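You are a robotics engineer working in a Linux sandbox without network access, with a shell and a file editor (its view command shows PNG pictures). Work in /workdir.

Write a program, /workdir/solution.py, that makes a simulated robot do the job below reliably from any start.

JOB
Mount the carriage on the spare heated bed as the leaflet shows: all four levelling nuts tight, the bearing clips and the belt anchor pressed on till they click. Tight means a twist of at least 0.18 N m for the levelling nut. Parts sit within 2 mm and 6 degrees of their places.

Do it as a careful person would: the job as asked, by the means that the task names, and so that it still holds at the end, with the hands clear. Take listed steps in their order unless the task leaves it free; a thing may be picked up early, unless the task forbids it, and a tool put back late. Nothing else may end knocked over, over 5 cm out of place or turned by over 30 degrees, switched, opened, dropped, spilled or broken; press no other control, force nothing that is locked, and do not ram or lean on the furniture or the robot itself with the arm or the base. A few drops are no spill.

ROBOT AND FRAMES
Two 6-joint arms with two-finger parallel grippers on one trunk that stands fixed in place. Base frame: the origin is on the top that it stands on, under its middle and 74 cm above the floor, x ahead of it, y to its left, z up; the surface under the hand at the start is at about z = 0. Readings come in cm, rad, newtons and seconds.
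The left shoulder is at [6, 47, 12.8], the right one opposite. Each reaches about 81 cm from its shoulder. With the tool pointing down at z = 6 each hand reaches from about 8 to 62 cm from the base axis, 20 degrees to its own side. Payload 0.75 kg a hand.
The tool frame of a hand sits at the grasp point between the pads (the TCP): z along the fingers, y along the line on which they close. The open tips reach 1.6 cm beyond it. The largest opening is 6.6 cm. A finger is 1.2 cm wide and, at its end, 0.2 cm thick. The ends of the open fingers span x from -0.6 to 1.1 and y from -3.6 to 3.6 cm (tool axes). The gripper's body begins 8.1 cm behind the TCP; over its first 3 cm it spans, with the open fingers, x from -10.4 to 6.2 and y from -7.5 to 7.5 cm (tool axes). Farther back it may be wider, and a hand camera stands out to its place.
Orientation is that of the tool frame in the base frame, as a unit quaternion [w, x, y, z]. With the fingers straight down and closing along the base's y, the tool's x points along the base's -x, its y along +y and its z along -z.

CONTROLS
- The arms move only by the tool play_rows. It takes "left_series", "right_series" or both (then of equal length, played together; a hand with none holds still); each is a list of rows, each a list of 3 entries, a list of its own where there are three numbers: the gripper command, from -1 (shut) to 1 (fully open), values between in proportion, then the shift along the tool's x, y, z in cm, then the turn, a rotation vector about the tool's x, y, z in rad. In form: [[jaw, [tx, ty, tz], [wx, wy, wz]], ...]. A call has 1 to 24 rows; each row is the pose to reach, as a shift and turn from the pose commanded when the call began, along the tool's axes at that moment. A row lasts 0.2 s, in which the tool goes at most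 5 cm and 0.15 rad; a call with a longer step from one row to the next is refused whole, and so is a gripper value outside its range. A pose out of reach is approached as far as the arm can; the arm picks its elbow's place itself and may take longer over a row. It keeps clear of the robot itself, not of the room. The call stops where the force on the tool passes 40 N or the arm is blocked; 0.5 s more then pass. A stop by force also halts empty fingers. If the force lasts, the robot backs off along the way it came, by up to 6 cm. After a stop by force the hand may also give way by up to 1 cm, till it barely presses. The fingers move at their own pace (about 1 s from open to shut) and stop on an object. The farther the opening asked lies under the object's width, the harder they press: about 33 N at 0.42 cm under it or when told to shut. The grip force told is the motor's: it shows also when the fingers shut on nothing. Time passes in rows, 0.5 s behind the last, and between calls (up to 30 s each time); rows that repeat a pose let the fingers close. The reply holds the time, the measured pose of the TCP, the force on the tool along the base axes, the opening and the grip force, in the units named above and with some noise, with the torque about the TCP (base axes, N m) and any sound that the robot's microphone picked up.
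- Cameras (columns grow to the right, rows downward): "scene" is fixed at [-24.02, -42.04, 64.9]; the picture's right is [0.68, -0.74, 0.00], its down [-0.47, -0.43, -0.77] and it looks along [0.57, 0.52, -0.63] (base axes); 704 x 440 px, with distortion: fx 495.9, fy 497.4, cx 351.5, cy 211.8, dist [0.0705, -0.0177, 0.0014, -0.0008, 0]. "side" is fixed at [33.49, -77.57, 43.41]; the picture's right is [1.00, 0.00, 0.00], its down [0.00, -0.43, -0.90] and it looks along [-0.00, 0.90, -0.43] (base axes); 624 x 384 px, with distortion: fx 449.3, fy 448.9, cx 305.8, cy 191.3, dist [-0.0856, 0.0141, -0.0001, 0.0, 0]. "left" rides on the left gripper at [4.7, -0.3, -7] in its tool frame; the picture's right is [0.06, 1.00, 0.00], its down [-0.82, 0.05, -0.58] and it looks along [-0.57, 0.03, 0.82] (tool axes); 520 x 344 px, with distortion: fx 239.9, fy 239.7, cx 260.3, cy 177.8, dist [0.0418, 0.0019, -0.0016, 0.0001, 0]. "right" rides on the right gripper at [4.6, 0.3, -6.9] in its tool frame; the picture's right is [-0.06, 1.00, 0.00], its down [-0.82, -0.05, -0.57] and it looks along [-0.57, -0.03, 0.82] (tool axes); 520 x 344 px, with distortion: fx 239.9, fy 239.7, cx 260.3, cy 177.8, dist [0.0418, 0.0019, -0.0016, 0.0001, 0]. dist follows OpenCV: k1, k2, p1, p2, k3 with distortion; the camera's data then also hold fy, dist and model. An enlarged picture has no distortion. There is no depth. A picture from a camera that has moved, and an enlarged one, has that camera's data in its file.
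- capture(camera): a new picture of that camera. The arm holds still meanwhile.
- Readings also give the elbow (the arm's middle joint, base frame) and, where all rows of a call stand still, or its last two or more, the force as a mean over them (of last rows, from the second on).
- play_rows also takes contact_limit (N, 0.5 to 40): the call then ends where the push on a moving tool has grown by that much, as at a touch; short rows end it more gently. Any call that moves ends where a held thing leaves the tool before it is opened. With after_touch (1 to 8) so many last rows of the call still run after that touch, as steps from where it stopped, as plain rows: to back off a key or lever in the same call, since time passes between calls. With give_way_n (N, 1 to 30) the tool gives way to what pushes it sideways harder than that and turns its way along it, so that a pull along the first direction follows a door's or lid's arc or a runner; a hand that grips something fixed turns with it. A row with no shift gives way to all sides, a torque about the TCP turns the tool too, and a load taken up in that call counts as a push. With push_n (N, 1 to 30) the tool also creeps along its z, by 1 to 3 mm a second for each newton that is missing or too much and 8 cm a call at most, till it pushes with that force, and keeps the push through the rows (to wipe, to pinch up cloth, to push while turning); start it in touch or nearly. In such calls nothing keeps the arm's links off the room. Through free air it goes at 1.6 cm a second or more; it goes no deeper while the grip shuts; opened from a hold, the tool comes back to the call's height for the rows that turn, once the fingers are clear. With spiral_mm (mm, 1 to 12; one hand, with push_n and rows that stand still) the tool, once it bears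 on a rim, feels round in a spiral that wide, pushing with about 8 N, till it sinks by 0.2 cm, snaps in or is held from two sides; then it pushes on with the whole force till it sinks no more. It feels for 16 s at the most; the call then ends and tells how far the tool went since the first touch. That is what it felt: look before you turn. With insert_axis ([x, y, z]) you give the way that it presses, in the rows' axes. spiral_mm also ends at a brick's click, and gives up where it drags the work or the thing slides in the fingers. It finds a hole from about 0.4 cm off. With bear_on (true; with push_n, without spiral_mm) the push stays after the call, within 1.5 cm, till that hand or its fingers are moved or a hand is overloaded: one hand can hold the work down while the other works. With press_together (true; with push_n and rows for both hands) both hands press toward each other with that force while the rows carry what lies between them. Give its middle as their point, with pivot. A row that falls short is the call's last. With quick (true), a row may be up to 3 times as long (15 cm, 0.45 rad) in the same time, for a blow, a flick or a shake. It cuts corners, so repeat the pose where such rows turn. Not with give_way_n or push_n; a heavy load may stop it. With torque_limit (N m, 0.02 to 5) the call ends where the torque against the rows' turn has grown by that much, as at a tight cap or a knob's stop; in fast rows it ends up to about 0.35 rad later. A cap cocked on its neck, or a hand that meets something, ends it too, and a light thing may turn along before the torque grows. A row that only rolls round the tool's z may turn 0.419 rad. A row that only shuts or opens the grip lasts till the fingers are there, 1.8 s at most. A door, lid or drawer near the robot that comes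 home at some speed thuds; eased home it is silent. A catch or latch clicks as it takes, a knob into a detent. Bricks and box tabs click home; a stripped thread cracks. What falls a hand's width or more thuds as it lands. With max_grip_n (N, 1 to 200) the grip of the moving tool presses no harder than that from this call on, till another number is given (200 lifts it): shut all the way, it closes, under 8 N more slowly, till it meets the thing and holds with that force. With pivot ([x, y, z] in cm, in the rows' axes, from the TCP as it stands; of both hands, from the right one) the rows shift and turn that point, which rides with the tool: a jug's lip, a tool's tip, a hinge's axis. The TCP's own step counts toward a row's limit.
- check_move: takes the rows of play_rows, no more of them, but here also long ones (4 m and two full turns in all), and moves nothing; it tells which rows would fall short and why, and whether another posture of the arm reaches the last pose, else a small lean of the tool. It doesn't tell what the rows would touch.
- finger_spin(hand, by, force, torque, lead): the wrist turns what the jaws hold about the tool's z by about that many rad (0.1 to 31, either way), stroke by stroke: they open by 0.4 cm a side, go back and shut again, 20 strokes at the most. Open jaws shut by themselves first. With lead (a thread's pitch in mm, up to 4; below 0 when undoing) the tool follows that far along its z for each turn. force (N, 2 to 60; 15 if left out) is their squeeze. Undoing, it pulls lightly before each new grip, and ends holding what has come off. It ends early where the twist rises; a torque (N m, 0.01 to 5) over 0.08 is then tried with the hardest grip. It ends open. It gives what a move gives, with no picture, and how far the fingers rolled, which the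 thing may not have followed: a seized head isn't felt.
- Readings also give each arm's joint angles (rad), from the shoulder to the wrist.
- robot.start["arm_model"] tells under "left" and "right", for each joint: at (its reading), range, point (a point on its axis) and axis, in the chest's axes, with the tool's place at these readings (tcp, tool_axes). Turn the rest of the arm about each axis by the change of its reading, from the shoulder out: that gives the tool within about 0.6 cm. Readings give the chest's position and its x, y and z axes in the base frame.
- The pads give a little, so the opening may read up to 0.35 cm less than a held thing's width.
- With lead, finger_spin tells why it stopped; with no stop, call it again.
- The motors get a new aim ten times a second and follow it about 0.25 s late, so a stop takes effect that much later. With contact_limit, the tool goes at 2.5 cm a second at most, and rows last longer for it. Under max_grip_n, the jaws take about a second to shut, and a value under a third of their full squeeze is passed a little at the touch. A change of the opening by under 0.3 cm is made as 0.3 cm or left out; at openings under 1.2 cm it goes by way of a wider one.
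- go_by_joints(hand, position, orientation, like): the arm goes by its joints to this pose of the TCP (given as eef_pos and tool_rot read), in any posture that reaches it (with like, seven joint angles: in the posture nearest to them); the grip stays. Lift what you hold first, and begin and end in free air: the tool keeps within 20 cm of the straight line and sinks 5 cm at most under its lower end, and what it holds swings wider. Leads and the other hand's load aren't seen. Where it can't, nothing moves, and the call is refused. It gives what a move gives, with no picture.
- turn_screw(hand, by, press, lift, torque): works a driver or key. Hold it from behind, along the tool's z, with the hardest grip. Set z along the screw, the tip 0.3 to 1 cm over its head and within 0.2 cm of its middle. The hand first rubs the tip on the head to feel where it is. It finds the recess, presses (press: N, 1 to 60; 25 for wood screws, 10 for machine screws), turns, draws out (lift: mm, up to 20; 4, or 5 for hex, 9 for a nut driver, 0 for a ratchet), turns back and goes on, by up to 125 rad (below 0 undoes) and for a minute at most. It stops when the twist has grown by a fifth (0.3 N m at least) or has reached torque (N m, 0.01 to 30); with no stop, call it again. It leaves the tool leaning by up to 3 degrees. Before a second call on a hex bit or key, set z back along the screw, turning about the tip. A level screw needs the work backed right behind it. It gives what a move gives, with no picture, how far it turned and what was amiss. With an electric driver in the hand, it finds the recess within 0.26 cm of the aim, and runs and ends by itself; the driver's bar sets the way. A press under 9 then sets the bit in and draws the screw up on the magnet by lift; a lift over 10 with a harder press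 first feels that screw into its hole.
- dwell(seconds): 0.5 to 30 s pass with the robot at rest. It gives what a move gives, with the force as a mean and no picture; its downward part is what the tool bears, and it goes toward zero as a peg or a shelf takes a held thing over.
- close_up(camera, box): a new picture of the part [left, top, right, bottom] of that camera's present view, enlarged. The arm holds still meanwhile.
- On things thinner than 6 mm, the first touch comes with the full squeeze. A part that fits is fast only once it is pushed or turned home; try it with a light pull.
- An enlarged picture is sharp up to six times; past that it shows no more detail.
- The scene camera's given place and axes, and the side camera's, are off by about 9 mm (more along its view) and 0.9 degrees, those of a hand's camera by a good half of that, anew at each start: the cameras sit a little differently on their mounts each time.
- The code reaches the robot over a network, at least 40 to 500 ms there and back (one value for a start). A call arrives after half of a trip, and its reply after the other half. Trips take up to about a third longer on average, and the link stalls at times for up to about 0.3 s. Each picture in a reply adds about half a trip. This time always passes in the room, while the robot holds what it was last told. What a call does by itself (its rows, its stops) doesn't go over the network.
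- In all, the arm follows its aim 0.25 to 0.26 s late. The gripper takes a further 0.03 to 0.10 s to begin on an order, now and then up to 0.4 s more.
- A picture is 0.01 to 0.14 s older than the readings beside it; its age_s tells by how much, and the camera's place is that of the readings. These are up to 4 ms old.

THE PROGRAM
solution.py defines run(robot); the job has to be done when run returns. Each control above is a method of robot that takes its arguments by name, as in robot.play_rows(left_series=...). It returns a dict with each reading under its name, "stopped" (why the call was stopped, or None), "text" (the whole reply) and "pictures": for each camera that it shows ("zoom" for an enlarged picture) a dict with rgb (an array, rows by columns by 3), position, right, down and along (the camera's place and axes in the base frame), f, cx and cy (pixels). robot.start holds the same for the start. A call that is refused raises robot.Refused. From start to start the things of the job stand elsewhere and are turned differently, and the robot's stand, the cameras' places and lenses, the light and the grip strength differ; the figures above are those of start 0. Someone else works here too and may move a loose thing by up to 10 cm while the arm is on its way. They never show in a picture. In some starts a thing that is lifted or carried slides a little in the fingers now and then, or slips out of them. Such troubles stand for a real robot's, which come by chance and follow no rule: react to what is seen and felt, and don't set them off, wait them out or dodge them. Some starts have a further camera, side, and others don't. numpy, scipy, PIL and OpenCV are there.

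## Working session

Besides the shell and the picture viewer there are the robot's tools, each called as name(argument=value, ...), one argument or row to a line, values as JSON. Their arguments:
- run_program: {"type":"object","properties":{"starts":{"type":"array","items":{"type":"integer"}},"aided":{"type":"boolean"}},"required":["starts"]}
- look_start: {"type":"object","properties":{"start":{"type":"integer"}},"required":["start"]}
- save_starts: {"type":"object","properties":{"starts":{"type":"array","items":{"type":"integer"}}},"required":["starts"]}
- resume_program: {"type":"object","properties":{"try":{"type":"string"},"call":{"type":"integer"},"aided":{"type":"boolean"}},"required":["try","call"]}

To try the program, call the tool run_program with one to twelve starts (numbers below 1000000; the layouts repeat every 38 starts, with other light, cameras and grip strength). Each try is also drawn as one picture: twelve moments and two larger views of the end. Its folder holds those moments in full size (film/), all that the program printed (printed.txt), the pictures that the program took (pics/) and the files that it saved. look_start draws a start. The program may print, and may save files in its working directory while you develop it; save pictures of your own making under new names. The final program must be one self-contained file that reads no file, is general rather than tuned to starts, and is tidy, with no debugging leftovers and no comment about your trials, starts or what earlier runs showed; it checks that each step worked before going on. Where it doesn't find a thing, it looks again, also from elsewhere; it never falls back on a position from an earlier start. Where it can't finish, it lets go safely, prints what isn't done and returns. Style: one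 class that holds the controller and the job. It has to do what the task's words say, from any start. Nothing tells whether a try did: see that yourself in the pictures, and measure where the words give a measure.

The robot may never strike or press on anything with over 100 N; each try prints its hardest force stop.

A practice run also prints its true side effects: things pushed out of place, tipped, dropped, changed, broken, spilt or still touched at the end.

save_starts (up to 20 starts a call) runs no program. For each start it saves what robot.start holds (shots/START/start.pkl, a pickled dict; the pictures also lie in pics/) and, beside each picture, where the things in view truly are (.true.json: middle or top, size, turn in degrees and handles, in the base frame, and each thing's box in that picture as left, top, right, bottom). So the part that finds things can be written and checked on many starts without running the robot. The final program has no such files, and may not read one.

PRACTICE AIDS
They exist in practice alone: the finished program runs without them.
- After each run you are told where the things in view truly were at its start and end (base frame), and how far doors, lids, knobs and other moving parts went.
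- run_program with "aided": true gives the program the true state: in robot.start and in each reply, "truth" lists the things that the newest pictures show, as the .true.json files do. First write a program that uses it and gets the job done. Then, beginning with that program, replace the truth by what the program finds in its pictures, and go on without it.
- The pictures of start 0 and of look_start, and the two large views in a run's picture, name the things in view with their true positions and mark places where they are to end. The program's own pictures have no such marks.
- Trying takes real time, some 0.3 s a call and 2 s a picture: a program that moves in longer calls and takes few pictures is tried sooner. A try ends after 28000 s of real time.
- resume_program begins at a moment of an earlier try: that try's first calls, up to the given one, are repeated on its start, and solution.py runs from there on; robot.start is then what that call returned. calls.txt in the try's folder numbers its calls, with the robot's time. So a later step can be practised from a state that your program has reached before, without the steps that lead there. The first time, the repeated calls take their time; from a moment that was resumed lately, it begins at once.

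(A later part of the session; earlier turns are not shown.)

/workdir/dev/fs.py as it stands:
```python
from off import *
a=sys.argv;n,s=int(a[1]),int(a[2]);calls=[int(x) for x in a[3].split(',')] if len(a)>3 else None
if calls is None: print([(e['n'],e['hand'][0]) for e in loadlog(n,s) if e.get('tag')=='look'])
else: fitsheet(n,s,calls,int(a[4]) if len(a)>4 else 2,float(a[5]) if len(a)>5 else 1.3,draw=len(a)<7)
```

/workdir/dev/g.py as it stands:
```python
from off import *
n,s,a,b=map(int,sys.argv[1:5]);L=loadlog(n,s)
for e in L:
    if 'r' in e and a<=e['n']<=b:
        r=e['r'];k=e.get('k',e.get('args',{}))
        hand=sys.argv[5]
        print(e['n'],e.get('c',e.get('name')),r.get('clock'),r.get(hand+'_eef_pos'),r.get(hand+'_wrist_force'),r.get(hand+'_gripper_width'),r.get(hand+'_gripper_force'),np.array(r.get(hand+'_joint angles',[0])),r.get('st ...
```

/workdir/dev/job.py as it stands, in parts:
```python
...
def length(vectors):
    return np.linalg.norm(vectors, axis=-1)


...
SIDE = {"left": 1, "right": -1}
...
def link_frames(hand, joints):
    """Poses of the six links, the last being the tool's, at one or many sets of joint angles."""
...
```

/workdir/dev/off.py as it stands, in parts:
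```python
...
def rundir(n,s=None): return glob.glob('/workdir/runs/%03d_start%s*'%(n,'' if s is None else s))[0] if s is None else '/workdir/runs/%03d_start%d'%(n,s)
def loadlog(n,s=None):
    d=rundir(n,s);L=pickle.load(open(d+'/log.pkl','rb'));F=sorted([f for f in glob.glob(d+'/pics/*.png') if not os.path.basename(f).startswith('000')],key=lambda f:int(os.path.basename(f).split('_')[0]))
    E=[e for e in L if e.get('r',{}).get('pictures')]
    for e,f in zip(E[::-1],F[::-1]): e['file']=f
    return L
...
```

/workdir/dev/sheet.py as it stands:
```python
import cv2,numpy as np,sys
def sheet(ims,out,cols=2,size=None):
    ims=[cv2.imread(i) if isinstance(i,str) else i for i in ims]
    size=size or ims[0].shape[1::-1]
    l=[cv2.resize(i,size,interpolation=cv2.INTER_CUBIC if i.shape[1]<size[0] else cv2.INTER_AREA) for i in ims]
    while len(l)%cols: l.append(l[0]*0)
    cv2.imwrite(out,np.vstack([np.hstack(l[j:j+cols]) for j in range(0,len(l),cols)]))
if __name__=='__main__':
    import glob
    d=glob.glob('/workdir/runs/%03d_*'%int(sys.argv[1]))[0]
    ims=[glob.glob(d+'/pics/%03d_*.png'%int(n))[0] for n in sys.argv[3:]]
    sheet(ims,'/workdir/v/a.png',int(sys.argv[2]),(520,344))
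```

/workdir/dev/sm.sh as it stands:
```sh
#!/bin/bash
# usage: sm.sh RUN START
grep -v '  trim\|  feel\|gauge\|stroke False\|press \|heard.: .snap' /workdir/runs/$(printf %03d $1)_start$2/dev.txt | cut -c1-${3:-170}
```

```bash
cd /workdir/dev; ./sm.sh 41 0 190 | tail -n +2; echo; ./sm.sh 41 1 190 | tail -n +2
```

```text
[73 157s] ===== spacer [1]
[87 180s] picked spacer [18.66 -0.95  0.05] [0.24 0.1  2.18] 1.22 right (0, 0) [ 0.  0. -0.] [ 0.08 -0.08 -0.04]
[114 219s] NOTE play_rows {'stopped': 'stopped in row 2 (right hand): the held thing left the tool; the commanded pose is now the measured one'}
[116 221s] picked spacer [13.89 -6.05  0.09] [-0.15 -0.03  2.16] 1.33 right (38, 0) [0. 0. 0.] [-0.03 -0.01  0.02]
[129 246s] tipped 1 [12.18 -9.83  0.  ] 150.2054274295224
[132 251s] noticed [array([12.36, -9.95,  0.  ])]
[136 262s] found spacer [12.31 -9.89  0.06] [1.6  1.77 1.6 ]
[140 268s] found spacer [12.3  -9.93  0.04] [1.6  1.77 1.6 ]
[142 270s] found spacer [12.32 -9.87  0.03] [1.6  1.77 1.6 ]
[151 282s] picked spacer [12.32 -9.87  0.03] [ 0.17 -0.02  1.95] 1.26 right (0, 270) [0. 0. 0.] [-0.08 -0.1  -0.09]
[168 308s] found spacer [13.94 -6.07  0.01] [1.6  1.77 1.6 ]
[170 310s] found spacer [13.95 -6.02 -0.02] [1.6  1.77 1.6 ]
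[174 318s] found spacer [13.96 -6.01  0.03] [1.6  1.77 1.6 ]
[176 320s] found spacer [13.99 -6.06  0.05] [1.6  1.77 1.6 ]
[184 331s] picked spacer [13.99 -6.06  0.05] [0.28 0.01 2.15] 1.22 right (0, 450) [0. 0. 0.] [ 0.01 -0.02  0.11]
[202 365s] found spacer [12.06  7.79  0.04] [1.6  1.77 1.6 ]
[204 367s] found spacer [12.06  7.79  0.02] [1.6  1.77 1.6 ]
[213 380s] picked spacer [12.06  7.79  0.02] [-0.04  0.13  2.14] 1.26 right (38, 270) [0. 0. 0.] [-0.07 -0.12  0.03]
[245 443s] NOTE play_rows {'stopped': 'stopped in row 2 (right hand): the held thing left the tool; the commanded pose is now the measured one'}
[247 445s] picked spacer [12.04 -9.81  0.07] [ 0.4  -0.08  2.2 ] 1.33 right (-10, 0) [0. 0. 0.] [-0.07 -0.01 -0.08]
[248 447s] fetched right
[262 465s] ===== clip [1]
[278 490s] picked clip [21.78 -7.06 -0.12] [-0.16  0.04  2.31] 2.75 right (38, 90) [0. 0. 0.] [-0.08  0.02  0.1 ]
[292 515s] tipped 1 [12.01 -9.56  0.  ] 149.83131594565444
[295 520s] noticed [array([12.49, -9.06,  0.  ])]
[302 541s] found clip [12.18 -9.92 -0.02] [2.88 1.88 1.6 ]
[309 559s] found clip [12.08 -9.46 -0.04] [2.88 1.88 1.6 ]
[311 561s] found clip [12.09 -9.46 -0.07] [2.88 1.88 1.6 ]
[319 573s] picked clip [12.09 -9.46 -0.07] [ 0.21 -0.05  2.03] 2.75 right (0, 270) [0. 0. 0.] [-0.09 -0.05 -0.02]
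[337 600s] found clip [17.86 -7.92 -0.1 ] [2.88 1.88 1.6 ]
[339 602s] found clip [17.86 -7.94 -0.14] [2.88 1.88 1.6 ]
[348 615s] picked clip [17.86 -7.94 -0.14] [-0.1   0.04  2.04] 2.79 right (38, 270) [0. 0. 0.] [ 0.03 -0.04 -0.01]
[382 676s] picked clip [12.26  9.94 -0.04] [ 0.22 -0.07  2.44] 2.75 left (0, 90) [0. 0. 0.] [-0.04  0.11  0.04]
[383 678s] fetched left
[397 697s] ===== anchor [2]
[415 730s] picked anchor [ 8.4  -2.15  0.03] [-0.52 -0.1   2.25] 1.84 right (38, 180) [0. 0. 0.] [-0.01  0.25  0.12]
[430 764s] tipped 2 [11.92 -9.63  0.  ] 59.96984568111909
[433 768s] noticed [array([11.88, -9.82,  0.  ])]
[440 791s] found anchor [12.04 -9.93  0.06] [2.18 1.88 2.48]
[447 809s] found anchor [11.97 -9.51  0.11] [2.18 1.88 2.48]
[449 812s] found anchor [11.97 -9.54  0.09] [2.18 1.88 2.48]
[458 824s] picked anchor [11.97 -9.54  0.09] [ 0.35 -0.15  3.03] 1.84 right (0, 0) [0. 0. 0.] [-0.11  0.11  0.1 ]
[475 850s] found anchor [11.89 -7.93  0.03] [2.18 1.88 2.48]
[479 860s] found anchor [12.06 -7.45  0.1 ] [2.18 1.88 2.48]
[489 875s] picked anchor [12.06 -7.45  0.1 ] [-0.29  0.16  2.57] 1.84 right (38, 0) [0. 0. 0.] [-0.22  0.04  0.08]
[512 922s] found anchor [11.84 -8.11  0.18] [2.48 1.88 2.18]
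[519 942s] found anchor [11.69 -7.87  0.18] [2.48 1.88 2.18]
[524 951s] found anchor [11.71 -7.84  0.18] [2.48 1.88 2.18]
[528 959s] found anchor [11.69 -7.89  0.17] [2.48 1.88 2.18]
[533 968s] SEARCH anchor
[576 1069s] found anchor [11.71 -7.82  0.12] [2.48 1.88 2.18]
[580 1077s] found anchor [11.68 -7.88  0.16] [2.48 1.88 2.18]
[589 1100s] found anchor [11.79 -8.14  0.18] [2.48 1.88 2.18]
[589 1100s] SEARCH anchor
[624 1187s] found anchor [11.81 -8.17  0.14] [2.48 1.88 2.18]
[631 1207s] found anchor [11.73 -7.85  0.13] [2.48 1.88 2.18]
[636 1217s] found anchor [11.69 -7.85  0.15] [2.48 1.88 2.18]
[640 1225s] found anchor [11.69 -7.88  0.15] [2.48 1.88 2.18]
[645 1233s] SEARCH anchor
[673 1297s] no anchor could be picked up
[673 1297s] ===== anchor [1, 3]
[677 1308s] found anchor [11.7  -7.84  0.15] [2.48 1.88 2.18]
[677 1308s] tip lost

[75 162s] ===== bearing [1]
[90 184s] picked bearing [38.1  -8.57  0.02] [0.28 0.01 2.05] 2.28 right (0, 0) [0. 0. 0.] [-0.02 -0.02  0.1 ]
[119 228s] picked bearing [15.77 -6.06  0.01] [0.01 0.08 2.26] 1.37 right (38, 90) [0. 0. 0.] [0.08 0.17 0.14]
[133 254s] tipped 1 [15.89 -3.88  0.  ] 89.77938099942793
[136 259s] noticed [array([15.07, -4.11,  0.  ])]
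[168 321s] picked bearing [  5.06 -21.36  -0.03] [ 0.28 -0.11  2.  ] 2.28 right (0, 0) [0. 0. 0.] [-0.06 -0.09  0.05]
[198 374s] picked bearing [13.97  1.47  0.07] [ 0.28 -0.03  2.28] 2.28 left (0, 180) [0. 0. 0.] [0.02 0.02 0.03]
[199 376s] fetched left
[213 393s] ===== clip [2]
[234 432s] picked clip [ 21.25 -23.21  -0.14] [-0.05  0.06  2.22] 1.46 right (38, 180) [0. 0. 0.] [-0.12  0.02 -0.05]
[251 467s] tipped 2 [ 15.98 -11.97   0.  ] 89.79369121802966
[254 471s] noticed [array([ 15.9 , -12.29,   0.  ])]
[257 478s] found clip [ 16.05 -11.85  -0.01] [1.88 1.6  2.88]
[262 487s] found clip [ 15.96 -11.89   0.  ] [1.88 1.6  2.88]
[264 490s] found clip [ 16.01 -11.85  -0.03] [1.88 1.6  2.88]
[274 503s] picked clip [ 16.01 -11.85  -0.03] [ 0.15 -0.13  3.29] 1.49 right (0, 0) [0. 0. 0.] [-0.13 -0.13 -0.04]
[292 530s] found clip [ 17.89 -12.18  -0.08] [1.88 1.6  2.88]
[294 532s] found clip [ 17.94 -12.15  -0.13] [1.88 1.6  2.88]
[306 549s] picked clip [ 17.94 -12.15  -0.13] [-0.39 -0.02  2.5 ] 1.49 right (38, 0) [0. 0. 0.] [-0.02  0.01 -0.12]
[310 559s] NOTE play_rows {'right hand out of reach, approached as far as the arm can': "row 9 (row 9: the arm would meet the robot's body; short by 0.6 cm and 0.017 rad)"}
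[312 562s] NOTE play_rows {'right hand out of reach, approached as far as the arm can': "row 2 (row 2: the arm would meet the robot's body; short by 1.0 cm and 0.0 rad)"}
[314 563s] NOTE play_rows {'right hand out of reach, approached as far as the arm can': "row 1 (row 1: the arm would meet the robot's body; short by 0.5 cm and 0.0 rad)"}
[317 566s] NOTE play_rows {'right hand out of reach, approached as far as the arm can': "row 1 (row 1: the arm would meet the robot's body; short by 1.6 cm and 0.017 rad)"}
[338 603s] found clip [12.42 14.91 -0.07] [2.88 1.88 1.6 ]
[342 608s] found clip [12.44 14.86 -0.04] [2.88 1.88 1.6 ]
[344 610s] found clip [12.42 14.9   0.  ] [2.88 1.88 1.6 ]
[353 623s] picked clip [12.42 14.9   0.  ] [ 0.29 -0.    2.11] 2.78 left (0, 270) [0. 0. 0.] [0.01 0.01 0.06]
[373 660s] found clip [16.17 18.39 -0.15] [2.88 1.88 1.6 ]
[380 679s] found clip [16.06 18.13 -0.04] [2.88 1.88 1.6 ]
[382 682s] found clip [16.06 18.13 -0.04] [2.88 1.88 1.6 ]
[390 693s] picked clip [16.06 18.13 -0.04] [0.28 0.09 2.14] 2.76 left (0, 270) [0. 0. 0.] [-0.09  0.03  0.09]
[410 730s] found clip [16.24 18.24 -0.16] [2.88 1.88 1.6 ]
[417 749s] found clip [16.12 17.98 -0.06] [2.88 1.88 1.6 ]
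[419 751s] found clip [16.11 18.01 -0.04] [2.88 1.88 1.6 ]
[428 764s] picked clip [16.11 18.01 -0.04] [0.29 0.05 2.08] 2.76 left (0, 270) [0. 0. 0.] [-0.05  0.01  0.02]
[449 802s] found clip [16.08 18.17 -0.12] [2.88 1.88 1.6 ]
[460 825s] found clip [15.94 17.87 -0.01] [2.88 1.88 1.6 ]
[464 831s] found clip [15.97 17.88 -0.  ] [2.88 1.88 1.6 ]
[466 833s] found clip [15.96 17.91 -0.02] [2.88 1.88 1.6 ]
[475 846s] picked clip [15.96 17.91 -0.02] [ 0.29 -0.12  2.26] 2.78 left (10, 270) [0. 0. 0.] [ 0.11 -0.1   0.12]
[496 889s] found clip [16.09 -9.81 -0.16] [2.88 1.88 1.6 ]
[498 891s] found clip [16.08 -9.82 -0.12] [2.88 1.88 1.6 ]
[514 912s] picked clip [16.08 -9.82 -0.12] [ 0.05 -0.14  2.3 ] 2.78 right (38, 270) [0. 0. 0.] [-0.    0.26  0.1 ]
[548 974s] picked clip [11.8  17.6  -0.02] [ 0.29 -0.05  2.35] 2.78 left (0, 90) [0. 0. 0.] [ 0.04 -0.02 -0.04]
[549 976s] fetched left
[564 998s] ===== clip [1, 3]
[583 1035s] picked clip [16.08 -9.81 -0.08] [0.38 0.06 2.44] 2.78 right (0, 90) [0. 0. 0.] [-0.04  0.09  0.11]
[624 1094s] picked clip [ 15.84 -10.11  -0.11] [ 0.1  -0.31  2.55] 2.78 right (38, 90) [0. 0. 0.] [-0.06  0.5   0.14]
[639 1121s] tipped 1 [ 15.99 -11.76   0.  ] 179.9838447551611
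[645 1135s] found clip [ 15.98 -11.53  -0.12] [2.88 1.88 1.6 ]
[647 1137s] found clip [ 15.95 -11.56  -0.09] [2.88 1.88 1.6 ]
[657 1151s] picked clip [ 15.95 -11.56  -0.09] [ 0.44 -0.1   2.14] 2.78 right (0, 270) [0. 0. 0.] [-0.1   0.14  0.09]
[679 1192s] found clip [15.97 -9.9  -0.12] [2.88 1.88 1.6 ]
[681 1194s] found clip [16.01 -9.9  -0.15] [2.88 1.88 1.6 ]
[699 1218s] picked clip [16.01 -9.9  -0.15] [-0.   -0.21  2.39] 2.76 right (38, 90) [0. 0. 0.] [-0.06  0.31  0.2 ]
[713 1244s] tipped 3 [ 15.9  -11.61   0.  ] 179.79822997968571
[716 1249s] noticed [array([ 15.78, -11.26,   0.  ])]
[727 1277s] found clip [ 15.88 -11.53  -0.08] [2.88 1.6  1.88]
[732 1290s] found clip [ 15.86 -11.4   -0.1 ] [2.88 1.6  1.88]
[734 1292s] found clip [ 15.88 -11.35  -0.03] [2.88 1.6  1.88]
[744 1306s] picked clip [ 15.88 -11.35  -0.03] [ 0.37 -0.    2.32] 2.76 right (0, 450) [0. 0. 0.] [-0.    0.07 -0.01]
[765 1346s] found clip [16.02 -9.8  -0.1 ] [2.88 1.6  1.88]
[767 1348s] found clip [16.08 -9.8  -0.09] [2.88 1.6  1.88]
[777 1363s] picked clip [16.08 -9.8  -0.09] [-0.03 -0.07  2.28] 2.76 right (38, 270) [0. 0. 0.] [ 0.02  0.16 -0.01]
[796 1398s] found clip [25.7  -9.59 -0.12] [2.88 1.88 1.6 ]
[798 1400s] found clip [25.71 -9.6  -0.12] [2.88 1.88 1.6 ]
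[811 1418s] picked clip [25.71 -9.6  -0.12] [0.02 0.01 2.12] 2.78 right (38, 270) [0. 0. 0.] [ 0.09 -0.01 -0.03]
[846 1481s] picked clip [11.74 17.69 -0.02] [ 0.32 -0.05  2.32] 2.78 left (0, 90) [0. 0. 0.] [ 0.03 -0.05 -0.08]
[847 1483s] fetched left
[861 1504s] ===== anchor [1]
[880 1539s] picked anchor [45.39  3.55  0.02] [ 0.78 -0.13  2.71] 2.4 right (-20, 270) [0. 0. 0.] [-0.09  0.12  0.01]
[904 1585s] tip lost
```

```bash
cd /workdir/dev; python fs.py 41 1 | tr -d "' " | cut -c1-900 | grep -o '(1[3-6][0-9],[lr])' | tr '\n' ' '; python fs.py 41 1 | tr -d "' " | grep -o '(\(3[0-3]\|8[89]\|90\)[0-9],[lr])' | tr '\n' ' '; python g.py 41 0 112 116 right | cut -c1-100;  python g.py 41 0 243 247 right | cut -c1-100; python g.py 41 1 306 336 right | cut -c1-125; python fs.py 41 0 512,524,528 3 1.0 x
```

```text
(136,r) (142,l) (145,l) (151,r) (154,r) (157,r) (159,r) (332,l) (335,l) (338,l) (901,r) (904,r) 112 play_rows 216.0 [13.99, -4.25, 1.71] [0.1, -1.0, 2.2] 2.92 0.1 [ 1.44  0.87  0.    1.03 -0.11  1
113 play_rows 217.3 [14.0, -4.26, 1.7] [0.8, 3.5, -0.1] 2.92 0.0 [ 1.44  0.87  0.    1.03 -0.11  1.8
114 play_rows 218.7 [14.0, -4.25, 1.7] [0.6, 2.5, -1.2] 1.33 25.2 [ 1.44  0.87  0.    1.03 -0.11  1.
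115 go_by_joints 219.7 [14.01, -4.25, 1.71] [-0.2, -2.6, -0.3] 1.33 25.0 [ 1.44  0.87  0.    1.03 -0
116 play_rows 220.8 [14.01, -4.23, 1.72] [-0.5, -1.8, 1.0] 1.33 25.6 [ 1.44  0.87  0.    1.03 -0.12 
243 play_rows 440.6 [12.09, -9.06, 2.55] [-0.5, -2.3, 1.0] 2.92 0.1 [ 1.4   0.18  0.    2.08  0.04  
244 play_rows 441.9 [12.05, -9.1, 2.53] [-0.9, -0.4, -0.1] 2.92 0.1 [ 1.4   0.18  0.    2.08  0.04  
245 play_rows 443.2 [12.18, -9.13, 2.55] [-0.5, 1.2, -0.4] 1.33 25.6 [ 1.4   0.18  0.    2.08  0.03 
246 go_by_joints 444.3 [12.21, -9.15, 2.55] [0.1, -1.6, -0.4] 1.33 25.4 [ 1.4   0.18  0.    2.08  0.
247 play_rows 445.4 [12.21, -9.13, 2.56] [-0.3, -2.2, -0.1] 1.33 24.9 [ 1.4   0.18  0.    2.08  0.03
306 play_rows 548.9 [18.16, -10.65, 1.81] [1.7, 1.9, -0.3] 1.49 33.0 [1.21 0.69 0.   1.37 0.08 1.72 0.08] None None
307 play_rows 550.8 [18.07, -10.69, 4.74] [-0.4, -0.9, -3.8] 1.49 32.8 [1.21 0.65 0.   1.35 0.09 1.78 0.09] None None
308 play_rows 553.8 [17.98, -10.54, 13.64] [0.7, 1.7, -2.7] 1.49 32.9 [1.21 0.55 0.   1.21 0.1  2.02 0.11] None None
309 play_rows 556.9 [19.49, 1.15, 9.95] [-0.5, -8.2, -0.5] 1.49 33.0 [ 1.46  0.66  0.    1.07 -0.41  1.59  0.74] None None
310 play_rows 559.4 [13.89, 14.3, 13.16] [1.4, -7.8, -0.3] 1.49 32.7 [ 1.67  0.77  0.    0.93 -0.86  1.22  1.29] None None
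311 go_by_joints 560.3 [13.91, 14.34, 13.21] [-0.1, -0.3, -0.9] 1.49 32.7 [ 1.67  0.77  0.    0.93 -0.86  1.22  1.29] None No
312 play_rows 561.5 [13.91, 14.34, 12.97] [-0.6, 3.8, 1.4] 1.49 33.1 [ 1.67  0.77  0.    0.94 -0.86  1.21  1.3 ] None None
313 go_by_joints 562.5 [13.91, 14.3, 12.96] [0.5, -5.3, -1.8] 1.49 33.1 [ 1.67  0.77  0.    0.94 -0.86  1.21  1.3 ] None None
314 play_rows 563.4 [13.94, 14.24, 12.68] [0.2, 4.5, 1.4] 1.49 33.4 [ 1.67  0.77  0.    0.95 -0.87  1.21  1.3 ] None None
315 go_by_joints 564.3 [13.95, 14.21, 12.67] [0.5, -8.2, -1.2] 1.49 33.5 [ 1.67  0.77  0.    0.95 -0.87  1.21  1.3 ] None Non
316 play_rows 565.6 [13.95, 14.22, 12.71] [1.0, -4.7, -0.8] 1.49 32.9 [ 1.68  0.77  0.    0.95 -0.87  1.21  1.3 ] None None
317 play_rows 566.5 [13.93, 14.2, 12.46] [0.9, -8.6, 0.0] 1.49 33.1 [ 1.67  0.78  0.    0.95 -0.87  1.21  1.3 ] None None
318 go_by_joints 567.4 [13.97, 14.18, 12.55] [0.6, 0.3, 0.0] 1.49 33.6 [ 1.68  0.78  0.    0.94 -0.87  1.21  1.29] None None
319 play_rows 568.5 [13.99, 14.19, 12.57] [-0.7, 3.3, 0.4] 1.49 33.0 [ 1.68  0.78  0.    0.94 -0.87  1.21  1.3 ] None None
320 play_rows 569.6 [13.99, 14.19, 12.5] [0.2, 1.0, 1.6] 1.49 33.2 [ 1.68  0.78  0.    0.95 -0.87  1.21  1.3 ] None None
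321 play_rows 570.7 [13.97, 14.2, 12.45] [0.0, -2.1, 0.1] 1.49 33.3 [ 1.68  0.78  0.    0.95 -0.87  1.21  1.3 ] None None
322 play_rows 571.8 [13.96, 14.21, 12.45] [0.4, -4.0, -0.1] 1.49 33.6 [ 1.68  0.78  0.    0.95 -0.87  1.21  1.3 ] None None
323 play_rows 572.9 [13.95, 14.21, 12.44] [0.2, -3.4, 0.0] 1.49 32.7 [ 1.68  0.78  0.    0.95 -0.87  1.21  1.3 ] None None
324 play_rows 574.2 [13.95, 14.18, 12.43] [0.6, -0.2, -0.4] 1.49 32.8 [ 1.68  0.78  0.    0.95 -0.87  1.21  1.3 ] None None
325 play_rows 575.7 [14.03, 14.19, 12.57] [0.3, 5.2, 0.2] 2.47 0.0 [ 1.68  0.78  0.    0.95 -0.88  1.21  1.31] None None
326 play_rows 577.6 [14.03, 14.1, 16.77] [1.0, -1.0, -3.3] 2.47 0.1 [ 1.68  0.75  0.    0.85 -0.85  1.29  1.22] None None
327 play_rows 582.0 [42.57, -18.24, 20.07] [2.2, 3.5, -0.6] 2.47 0.1 [ 0.84  0.25  0.    1.39 -0.42  1.37  0.58] None None
328 play_rows 585.9 [34.27, -46.59, 19.94] [6.0, 0.7, 2.0] 2.47 0.2 [ 0.02 -0.25  0.    1.93  0.    1.45 -0.05] None None
329 play_rows 589.2 [34.2, -46.62, 19.9] [4.8, 0.9, 1.5] 2.47 0.0 [ 0.01 -0.25  0.    1.94  0.    1.45 -0.05] None None
330 play_rows 592.5 [34.15, -46.65, 19.89] [3.4, 0.4, 0.6] 2.47 0.1 [ 0.01 -0.25  0.    1.94  0.    1.45 -0.06] None None
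331 play_rows 594.2 [34.11, -46.66, 19.88] [3.8, 0.1, -0.1] 2.47 0.1 [ 0.01 -0.25  0.    1.94  0.    1.45 -0.06] None None
332 close_up None None None None None [0] None None
333 play_rows 596.1 [34.1, -46.67, 19.89] [3.8, 0.0, -0.2] 2.47 0.1 [ 0.01 -0.25  0.    1.94  0.    1.45 -0.06] None None
334 play_rows 598.2 [34.08, -46.67, 19.91] [2.1, 0.2, -0.9] 2.47 0.0 [ 0.01 -0.26  0.    1.94  0.    1.45 -0.06] None None
335 capture None None None None None [0] None None
336 play_rows 601.7 [34.06, -46.68, 19.93] [2.0, 0.6, -0.4] 2.47 0.0 [ 0.01 -0.26  0.    1.94  0.    1.45 -0.06] None None
```

View /workdir/v/a.png

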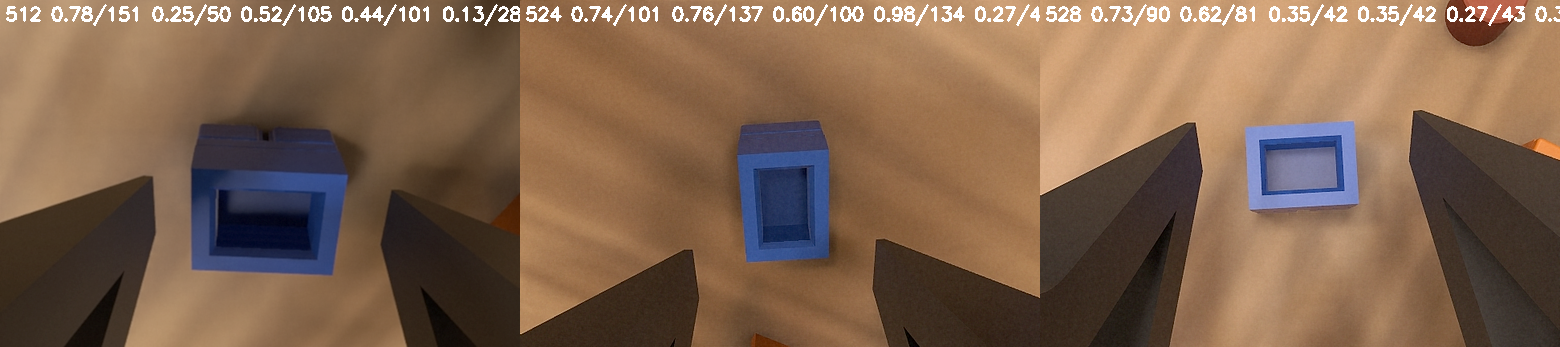

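```bash
cd /workdir/dev; python fs.py 41 1 136,142,145,151,154,901 3 1.0; cat > t1.py <<'E'
from off import *
def pts(hand,q):
    F=link_frames(hand,q);el=F[2][:3,3];wr=F[4][:3,3];t=F[5][:3,3]
    return np.r_[np.linspace(el,wr,8),np.linspace(wr,wr+(t-wr)*.4,3)]
for q in ([1.67,0.77,0.93,-0.86,1.22,1.29],[1.46,0.66,1.07,-0.41,1.59,0.74]): print(pts('right',np.array(q)))
best=[]
for d in glob.glob('/workdir/runs/04[01]_*'):
    for e in pickle.load(open(d+'/log.pkl','rb')):
        r=e.get('r',{})
        if 'left_joint angles' in r:
            for h in SIDE:
                q=np.array(r[h+'_joint angles'])[[0,1,3,4,5,6]]
                if q[0]>1.2:
                    P=pts(h,q);k=length(P[:,:2]).argmin();best.append((length(P[k,:2]),d[-11:],e['n'],h,P[k],'body' in r['text']))
best.sort(key=lambda b:b[0]);seen=set()
for b in best:
    if (b[1],b[2]//30) not in seen: seen.add((b[1],b[2]//30));print(b)
    if len(seen)>14: break
E
python t1.py
```

```text
[[  3.51 -21.97  30.2 ]
 [  3.09 -17.74  29.64]
 [  2.67 -13.51  29.09]
 [  2.25  -9.28  28.54]
 [  1.82  -5.05  27.99]
 [  1.4   -0.82  27.43]
 [  0.98   3.41  26.88]
 [  0.56   7.64  26.33]
 [  0.56   7.64  26.33]
 [  3.29   8.96  23.73]
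 [  6.01  10.28  21.12]]
[[  8.55 -24.05  32.85]
 [  9.02 -19.84  32.17]
 [  9.49 -15.64  31.49]
 [  9.96 -11.43  30.81]
 [ 10.43  -7.23  30.13]
 [ 10.89  -3.02  29.45]
 [ 11.36   1.19  28.78]
 [ 11.83   5.39  28.1 ]
 [ 11.83   5.39  28.1 ]
 [ 13.34   4.56  24.49]
 [ 14.85   3.73  20.89]]
(np.float64(1.3728788797484288), '/041_start1', 318, 'right', array([ 1.12, -0.79, 26.81]), False)
(np.float64(3.0229758273424574), '/041_start1', 818, 'right', array([ 3.02,  0.04, 17.23]), False)
(np.float64(3.0670777346050127), '/041_start1', 519, 'right', array([ 3.05, -0.35, 19.61]), False)
(np.float64(3.4605240941228574), '040_start82', 225, 'left', array([ 3.42, -0.52, 29.37]), False)
(np.float64(5.067734815588055), '040_start82', 242, 'left', array([ 4.98, -0.92, 29.32]), False)
(np.float64(7.3251469512630845), '040_start84', 991, 'right', array([ 7.29, -0.76, 42.35]), False)
(np.float64(7.395236668879799), '040_start80', 1319, 'right', array([ 7.27, -1.36, 21.18]), False)
(np.float64(7.40574175359083), '040_start80', 1320, 'right', array([ 7.27, -1.43, 21.15]), False)
(np.float64(8.938244757255386), '/041_start0', 569, 'left', array([ 8.91,  0.66, 39.72]), False)
(np.float64(9.072461912486084), '040_start84', 65, 'right', array([ 2.91, -8.59, 42.55]), False)
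(np.float64(9.263175120254838), '/041_start1', 144, 'left', array([ 9.24,  0.66, 39.8 ]), False)
(np.float64(9.392001544648219), '040_start88', 65, 'right', array([ 3.28, -8.8 , 42.74]), False)
(np.float64(9.493083255253664), '/041_start0', 532, 'right', array([ 8.82, -3.51, 41.09]), False)
(np.float64(9.533179661545823), '040_start80', 843, 'left', array([ 7.33,  6.1 , 34.23]), False)
(np.float64(9.584162891845647), '/041_start0', 644, 'right', array([ 8.91, -3.54, 41.07]), False)
```

View /workdir/v/a.png

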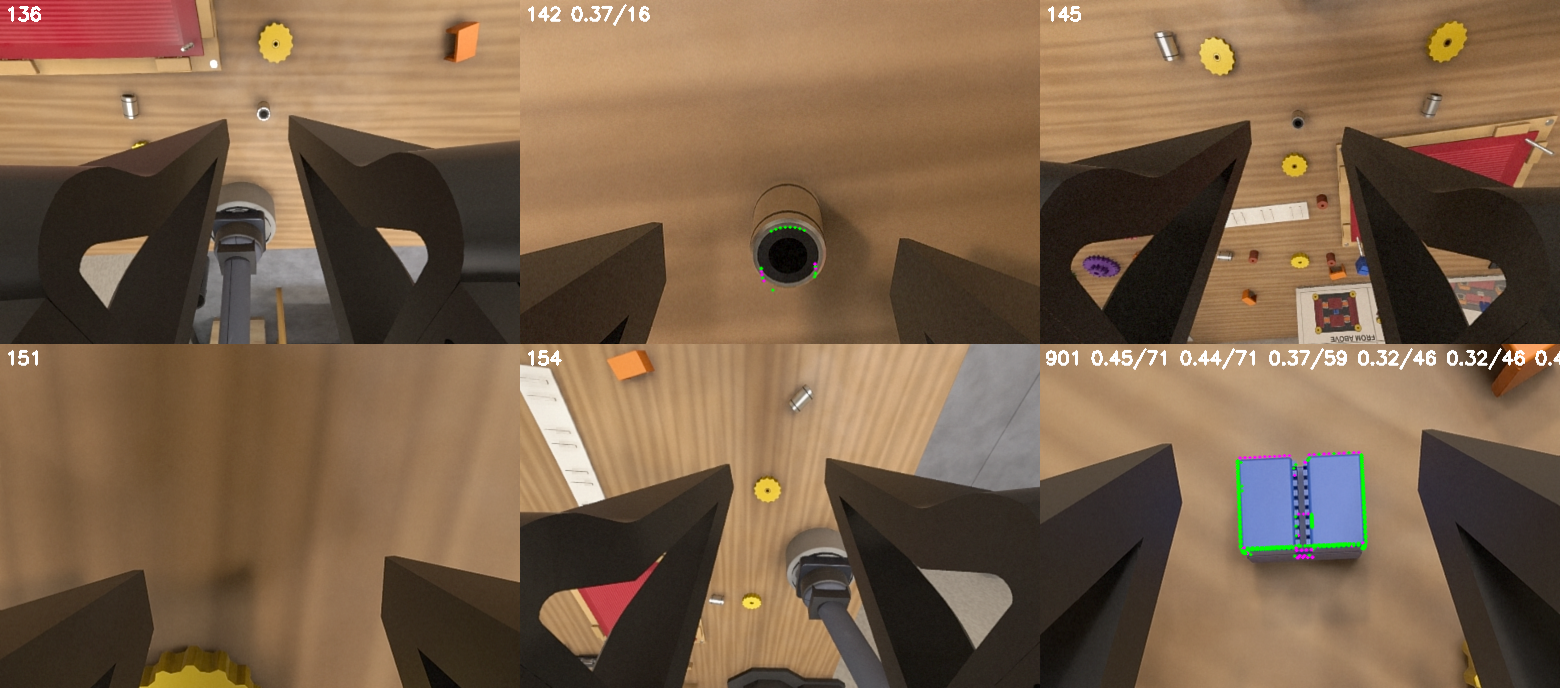

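```bash
cd /workdir/dev; cat > t1.py <<'E'
from off import *
import re
for s in (0,1):
    L={e['n']:e for e in loadlog(41,s) if 'r' in e}
    for l in open(rundir(41,s)+'/dev.txt'):
        m=re.match(r'\[(\d+) \S+ picked (\w+) .*(left|right)',l)
        if m:
            n=int(m[1]);h=m[3];out=[]
            for k in range(n-2,n+2):
                e=L[k];rows=e['kw'].get(h+'_series')
                if rows: out.append('%.2f->%.2f %.0fN%s'%((rows[0][0]+1)*3.3,e['r'][h+'_gripper_width'],e['r'][h+'_gripper_force'],'!'*bool(e['r']['stopped'])))
            print(m[2],out)
E
python t1.py | sort | awk 'NR%2==1 || /spacer/'
```

```text
anchor ['3.18->3.16 0N', '1.73->1.87 10N', '0.00->1.84 30N', '0.00->1.84 30N']
anchor ['3.18->3.23 0N', '1.73->1.87 10N', '0.00->1.84 33N', '0.00->1.80 33N']
bearing ['2.81->2.78 0N', '1.36->1.44 7N', '0.00->1.37 33N', '0.00->1.37 32N']
bearing ['3.70->3.70 0N', '2.25->2.35 6N', '0.00->2.28 30N', '0.00->2.28 31N']
clip ['2.90->2.88 0N', '1.45->1.54 7N', '0.00->1.46 33N', '0.00->1.46 34N']
clip ['2.90->2.88 0N', '1.45->1.56 7N', '0.00->1.49 33N', '0.00->1.49 33N']
clip ['4.18->4.15 0N', '2.73->2.83 4N', '0.00->2.76 30N', '0.00->2.76 30N']
clip ['4.18->4.15 0N', '2.73->2.83 6N', '0.00->2.76 31N', '0.00->2.76 31N']
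clip ['4.18->4.18 0N', '2.73->2.82 7N', '0.00->2.75 30N', '0.00->2.75 30N']
clip ['4.18->4.18 0N', '2.73->2.83 5N', '0.00->2.78 31N', '0.00->2.78 31N']
clip ['4.18->4.18 0N', '2.73->2.83 7N', '0.00->2.76 30N', '0.00->2.76 30N']
clip ['4.18->4.18 0N', '2.73->2.83 7N', '0.00->2.78 31N', '0.00->2.78 30N']
clip ['4.18->4.18 0N', '2.73->2.83 7N', '0.00->2.78 31N', '0.00->2.78 31N']
clip ['4.18->4.20 0N', '2.73->2.83 5N', '0.00->2.78 32N', '0.00->2.78 32N']
clip ['4.18->4.22 0N', '2.73->2.82 10N', '0.00->2.75 32N', '0.00->2.75 32N']
spacer ['1.45->1.33 25N!', '0.00->1.33 26N', '0.00->1.33 25N']
spacer ['1.45->1.33 26N!', '0.00->1.33 25N', '0.00->1.33 26N']
spacer ['2.90->2.89 0N', '1.45->1.46 2N', '0.00->1.22 30N', '0.00->1.22 31N']
spacer ['2.90->2.92 0N', '1.45->1.46 0N', '0.00->1.22 30N', '0.00->1.22 32N']
spacer ['2.90->2.92 0N', '1.45->1.46 2N', '0.00->1.26 30N', '0.00->1.26 31N']
spacer ['2.90->2.92 0N', '1.45->1.46 2N', '0.00->1.26 31N', '0.00->1.26 30N']
```

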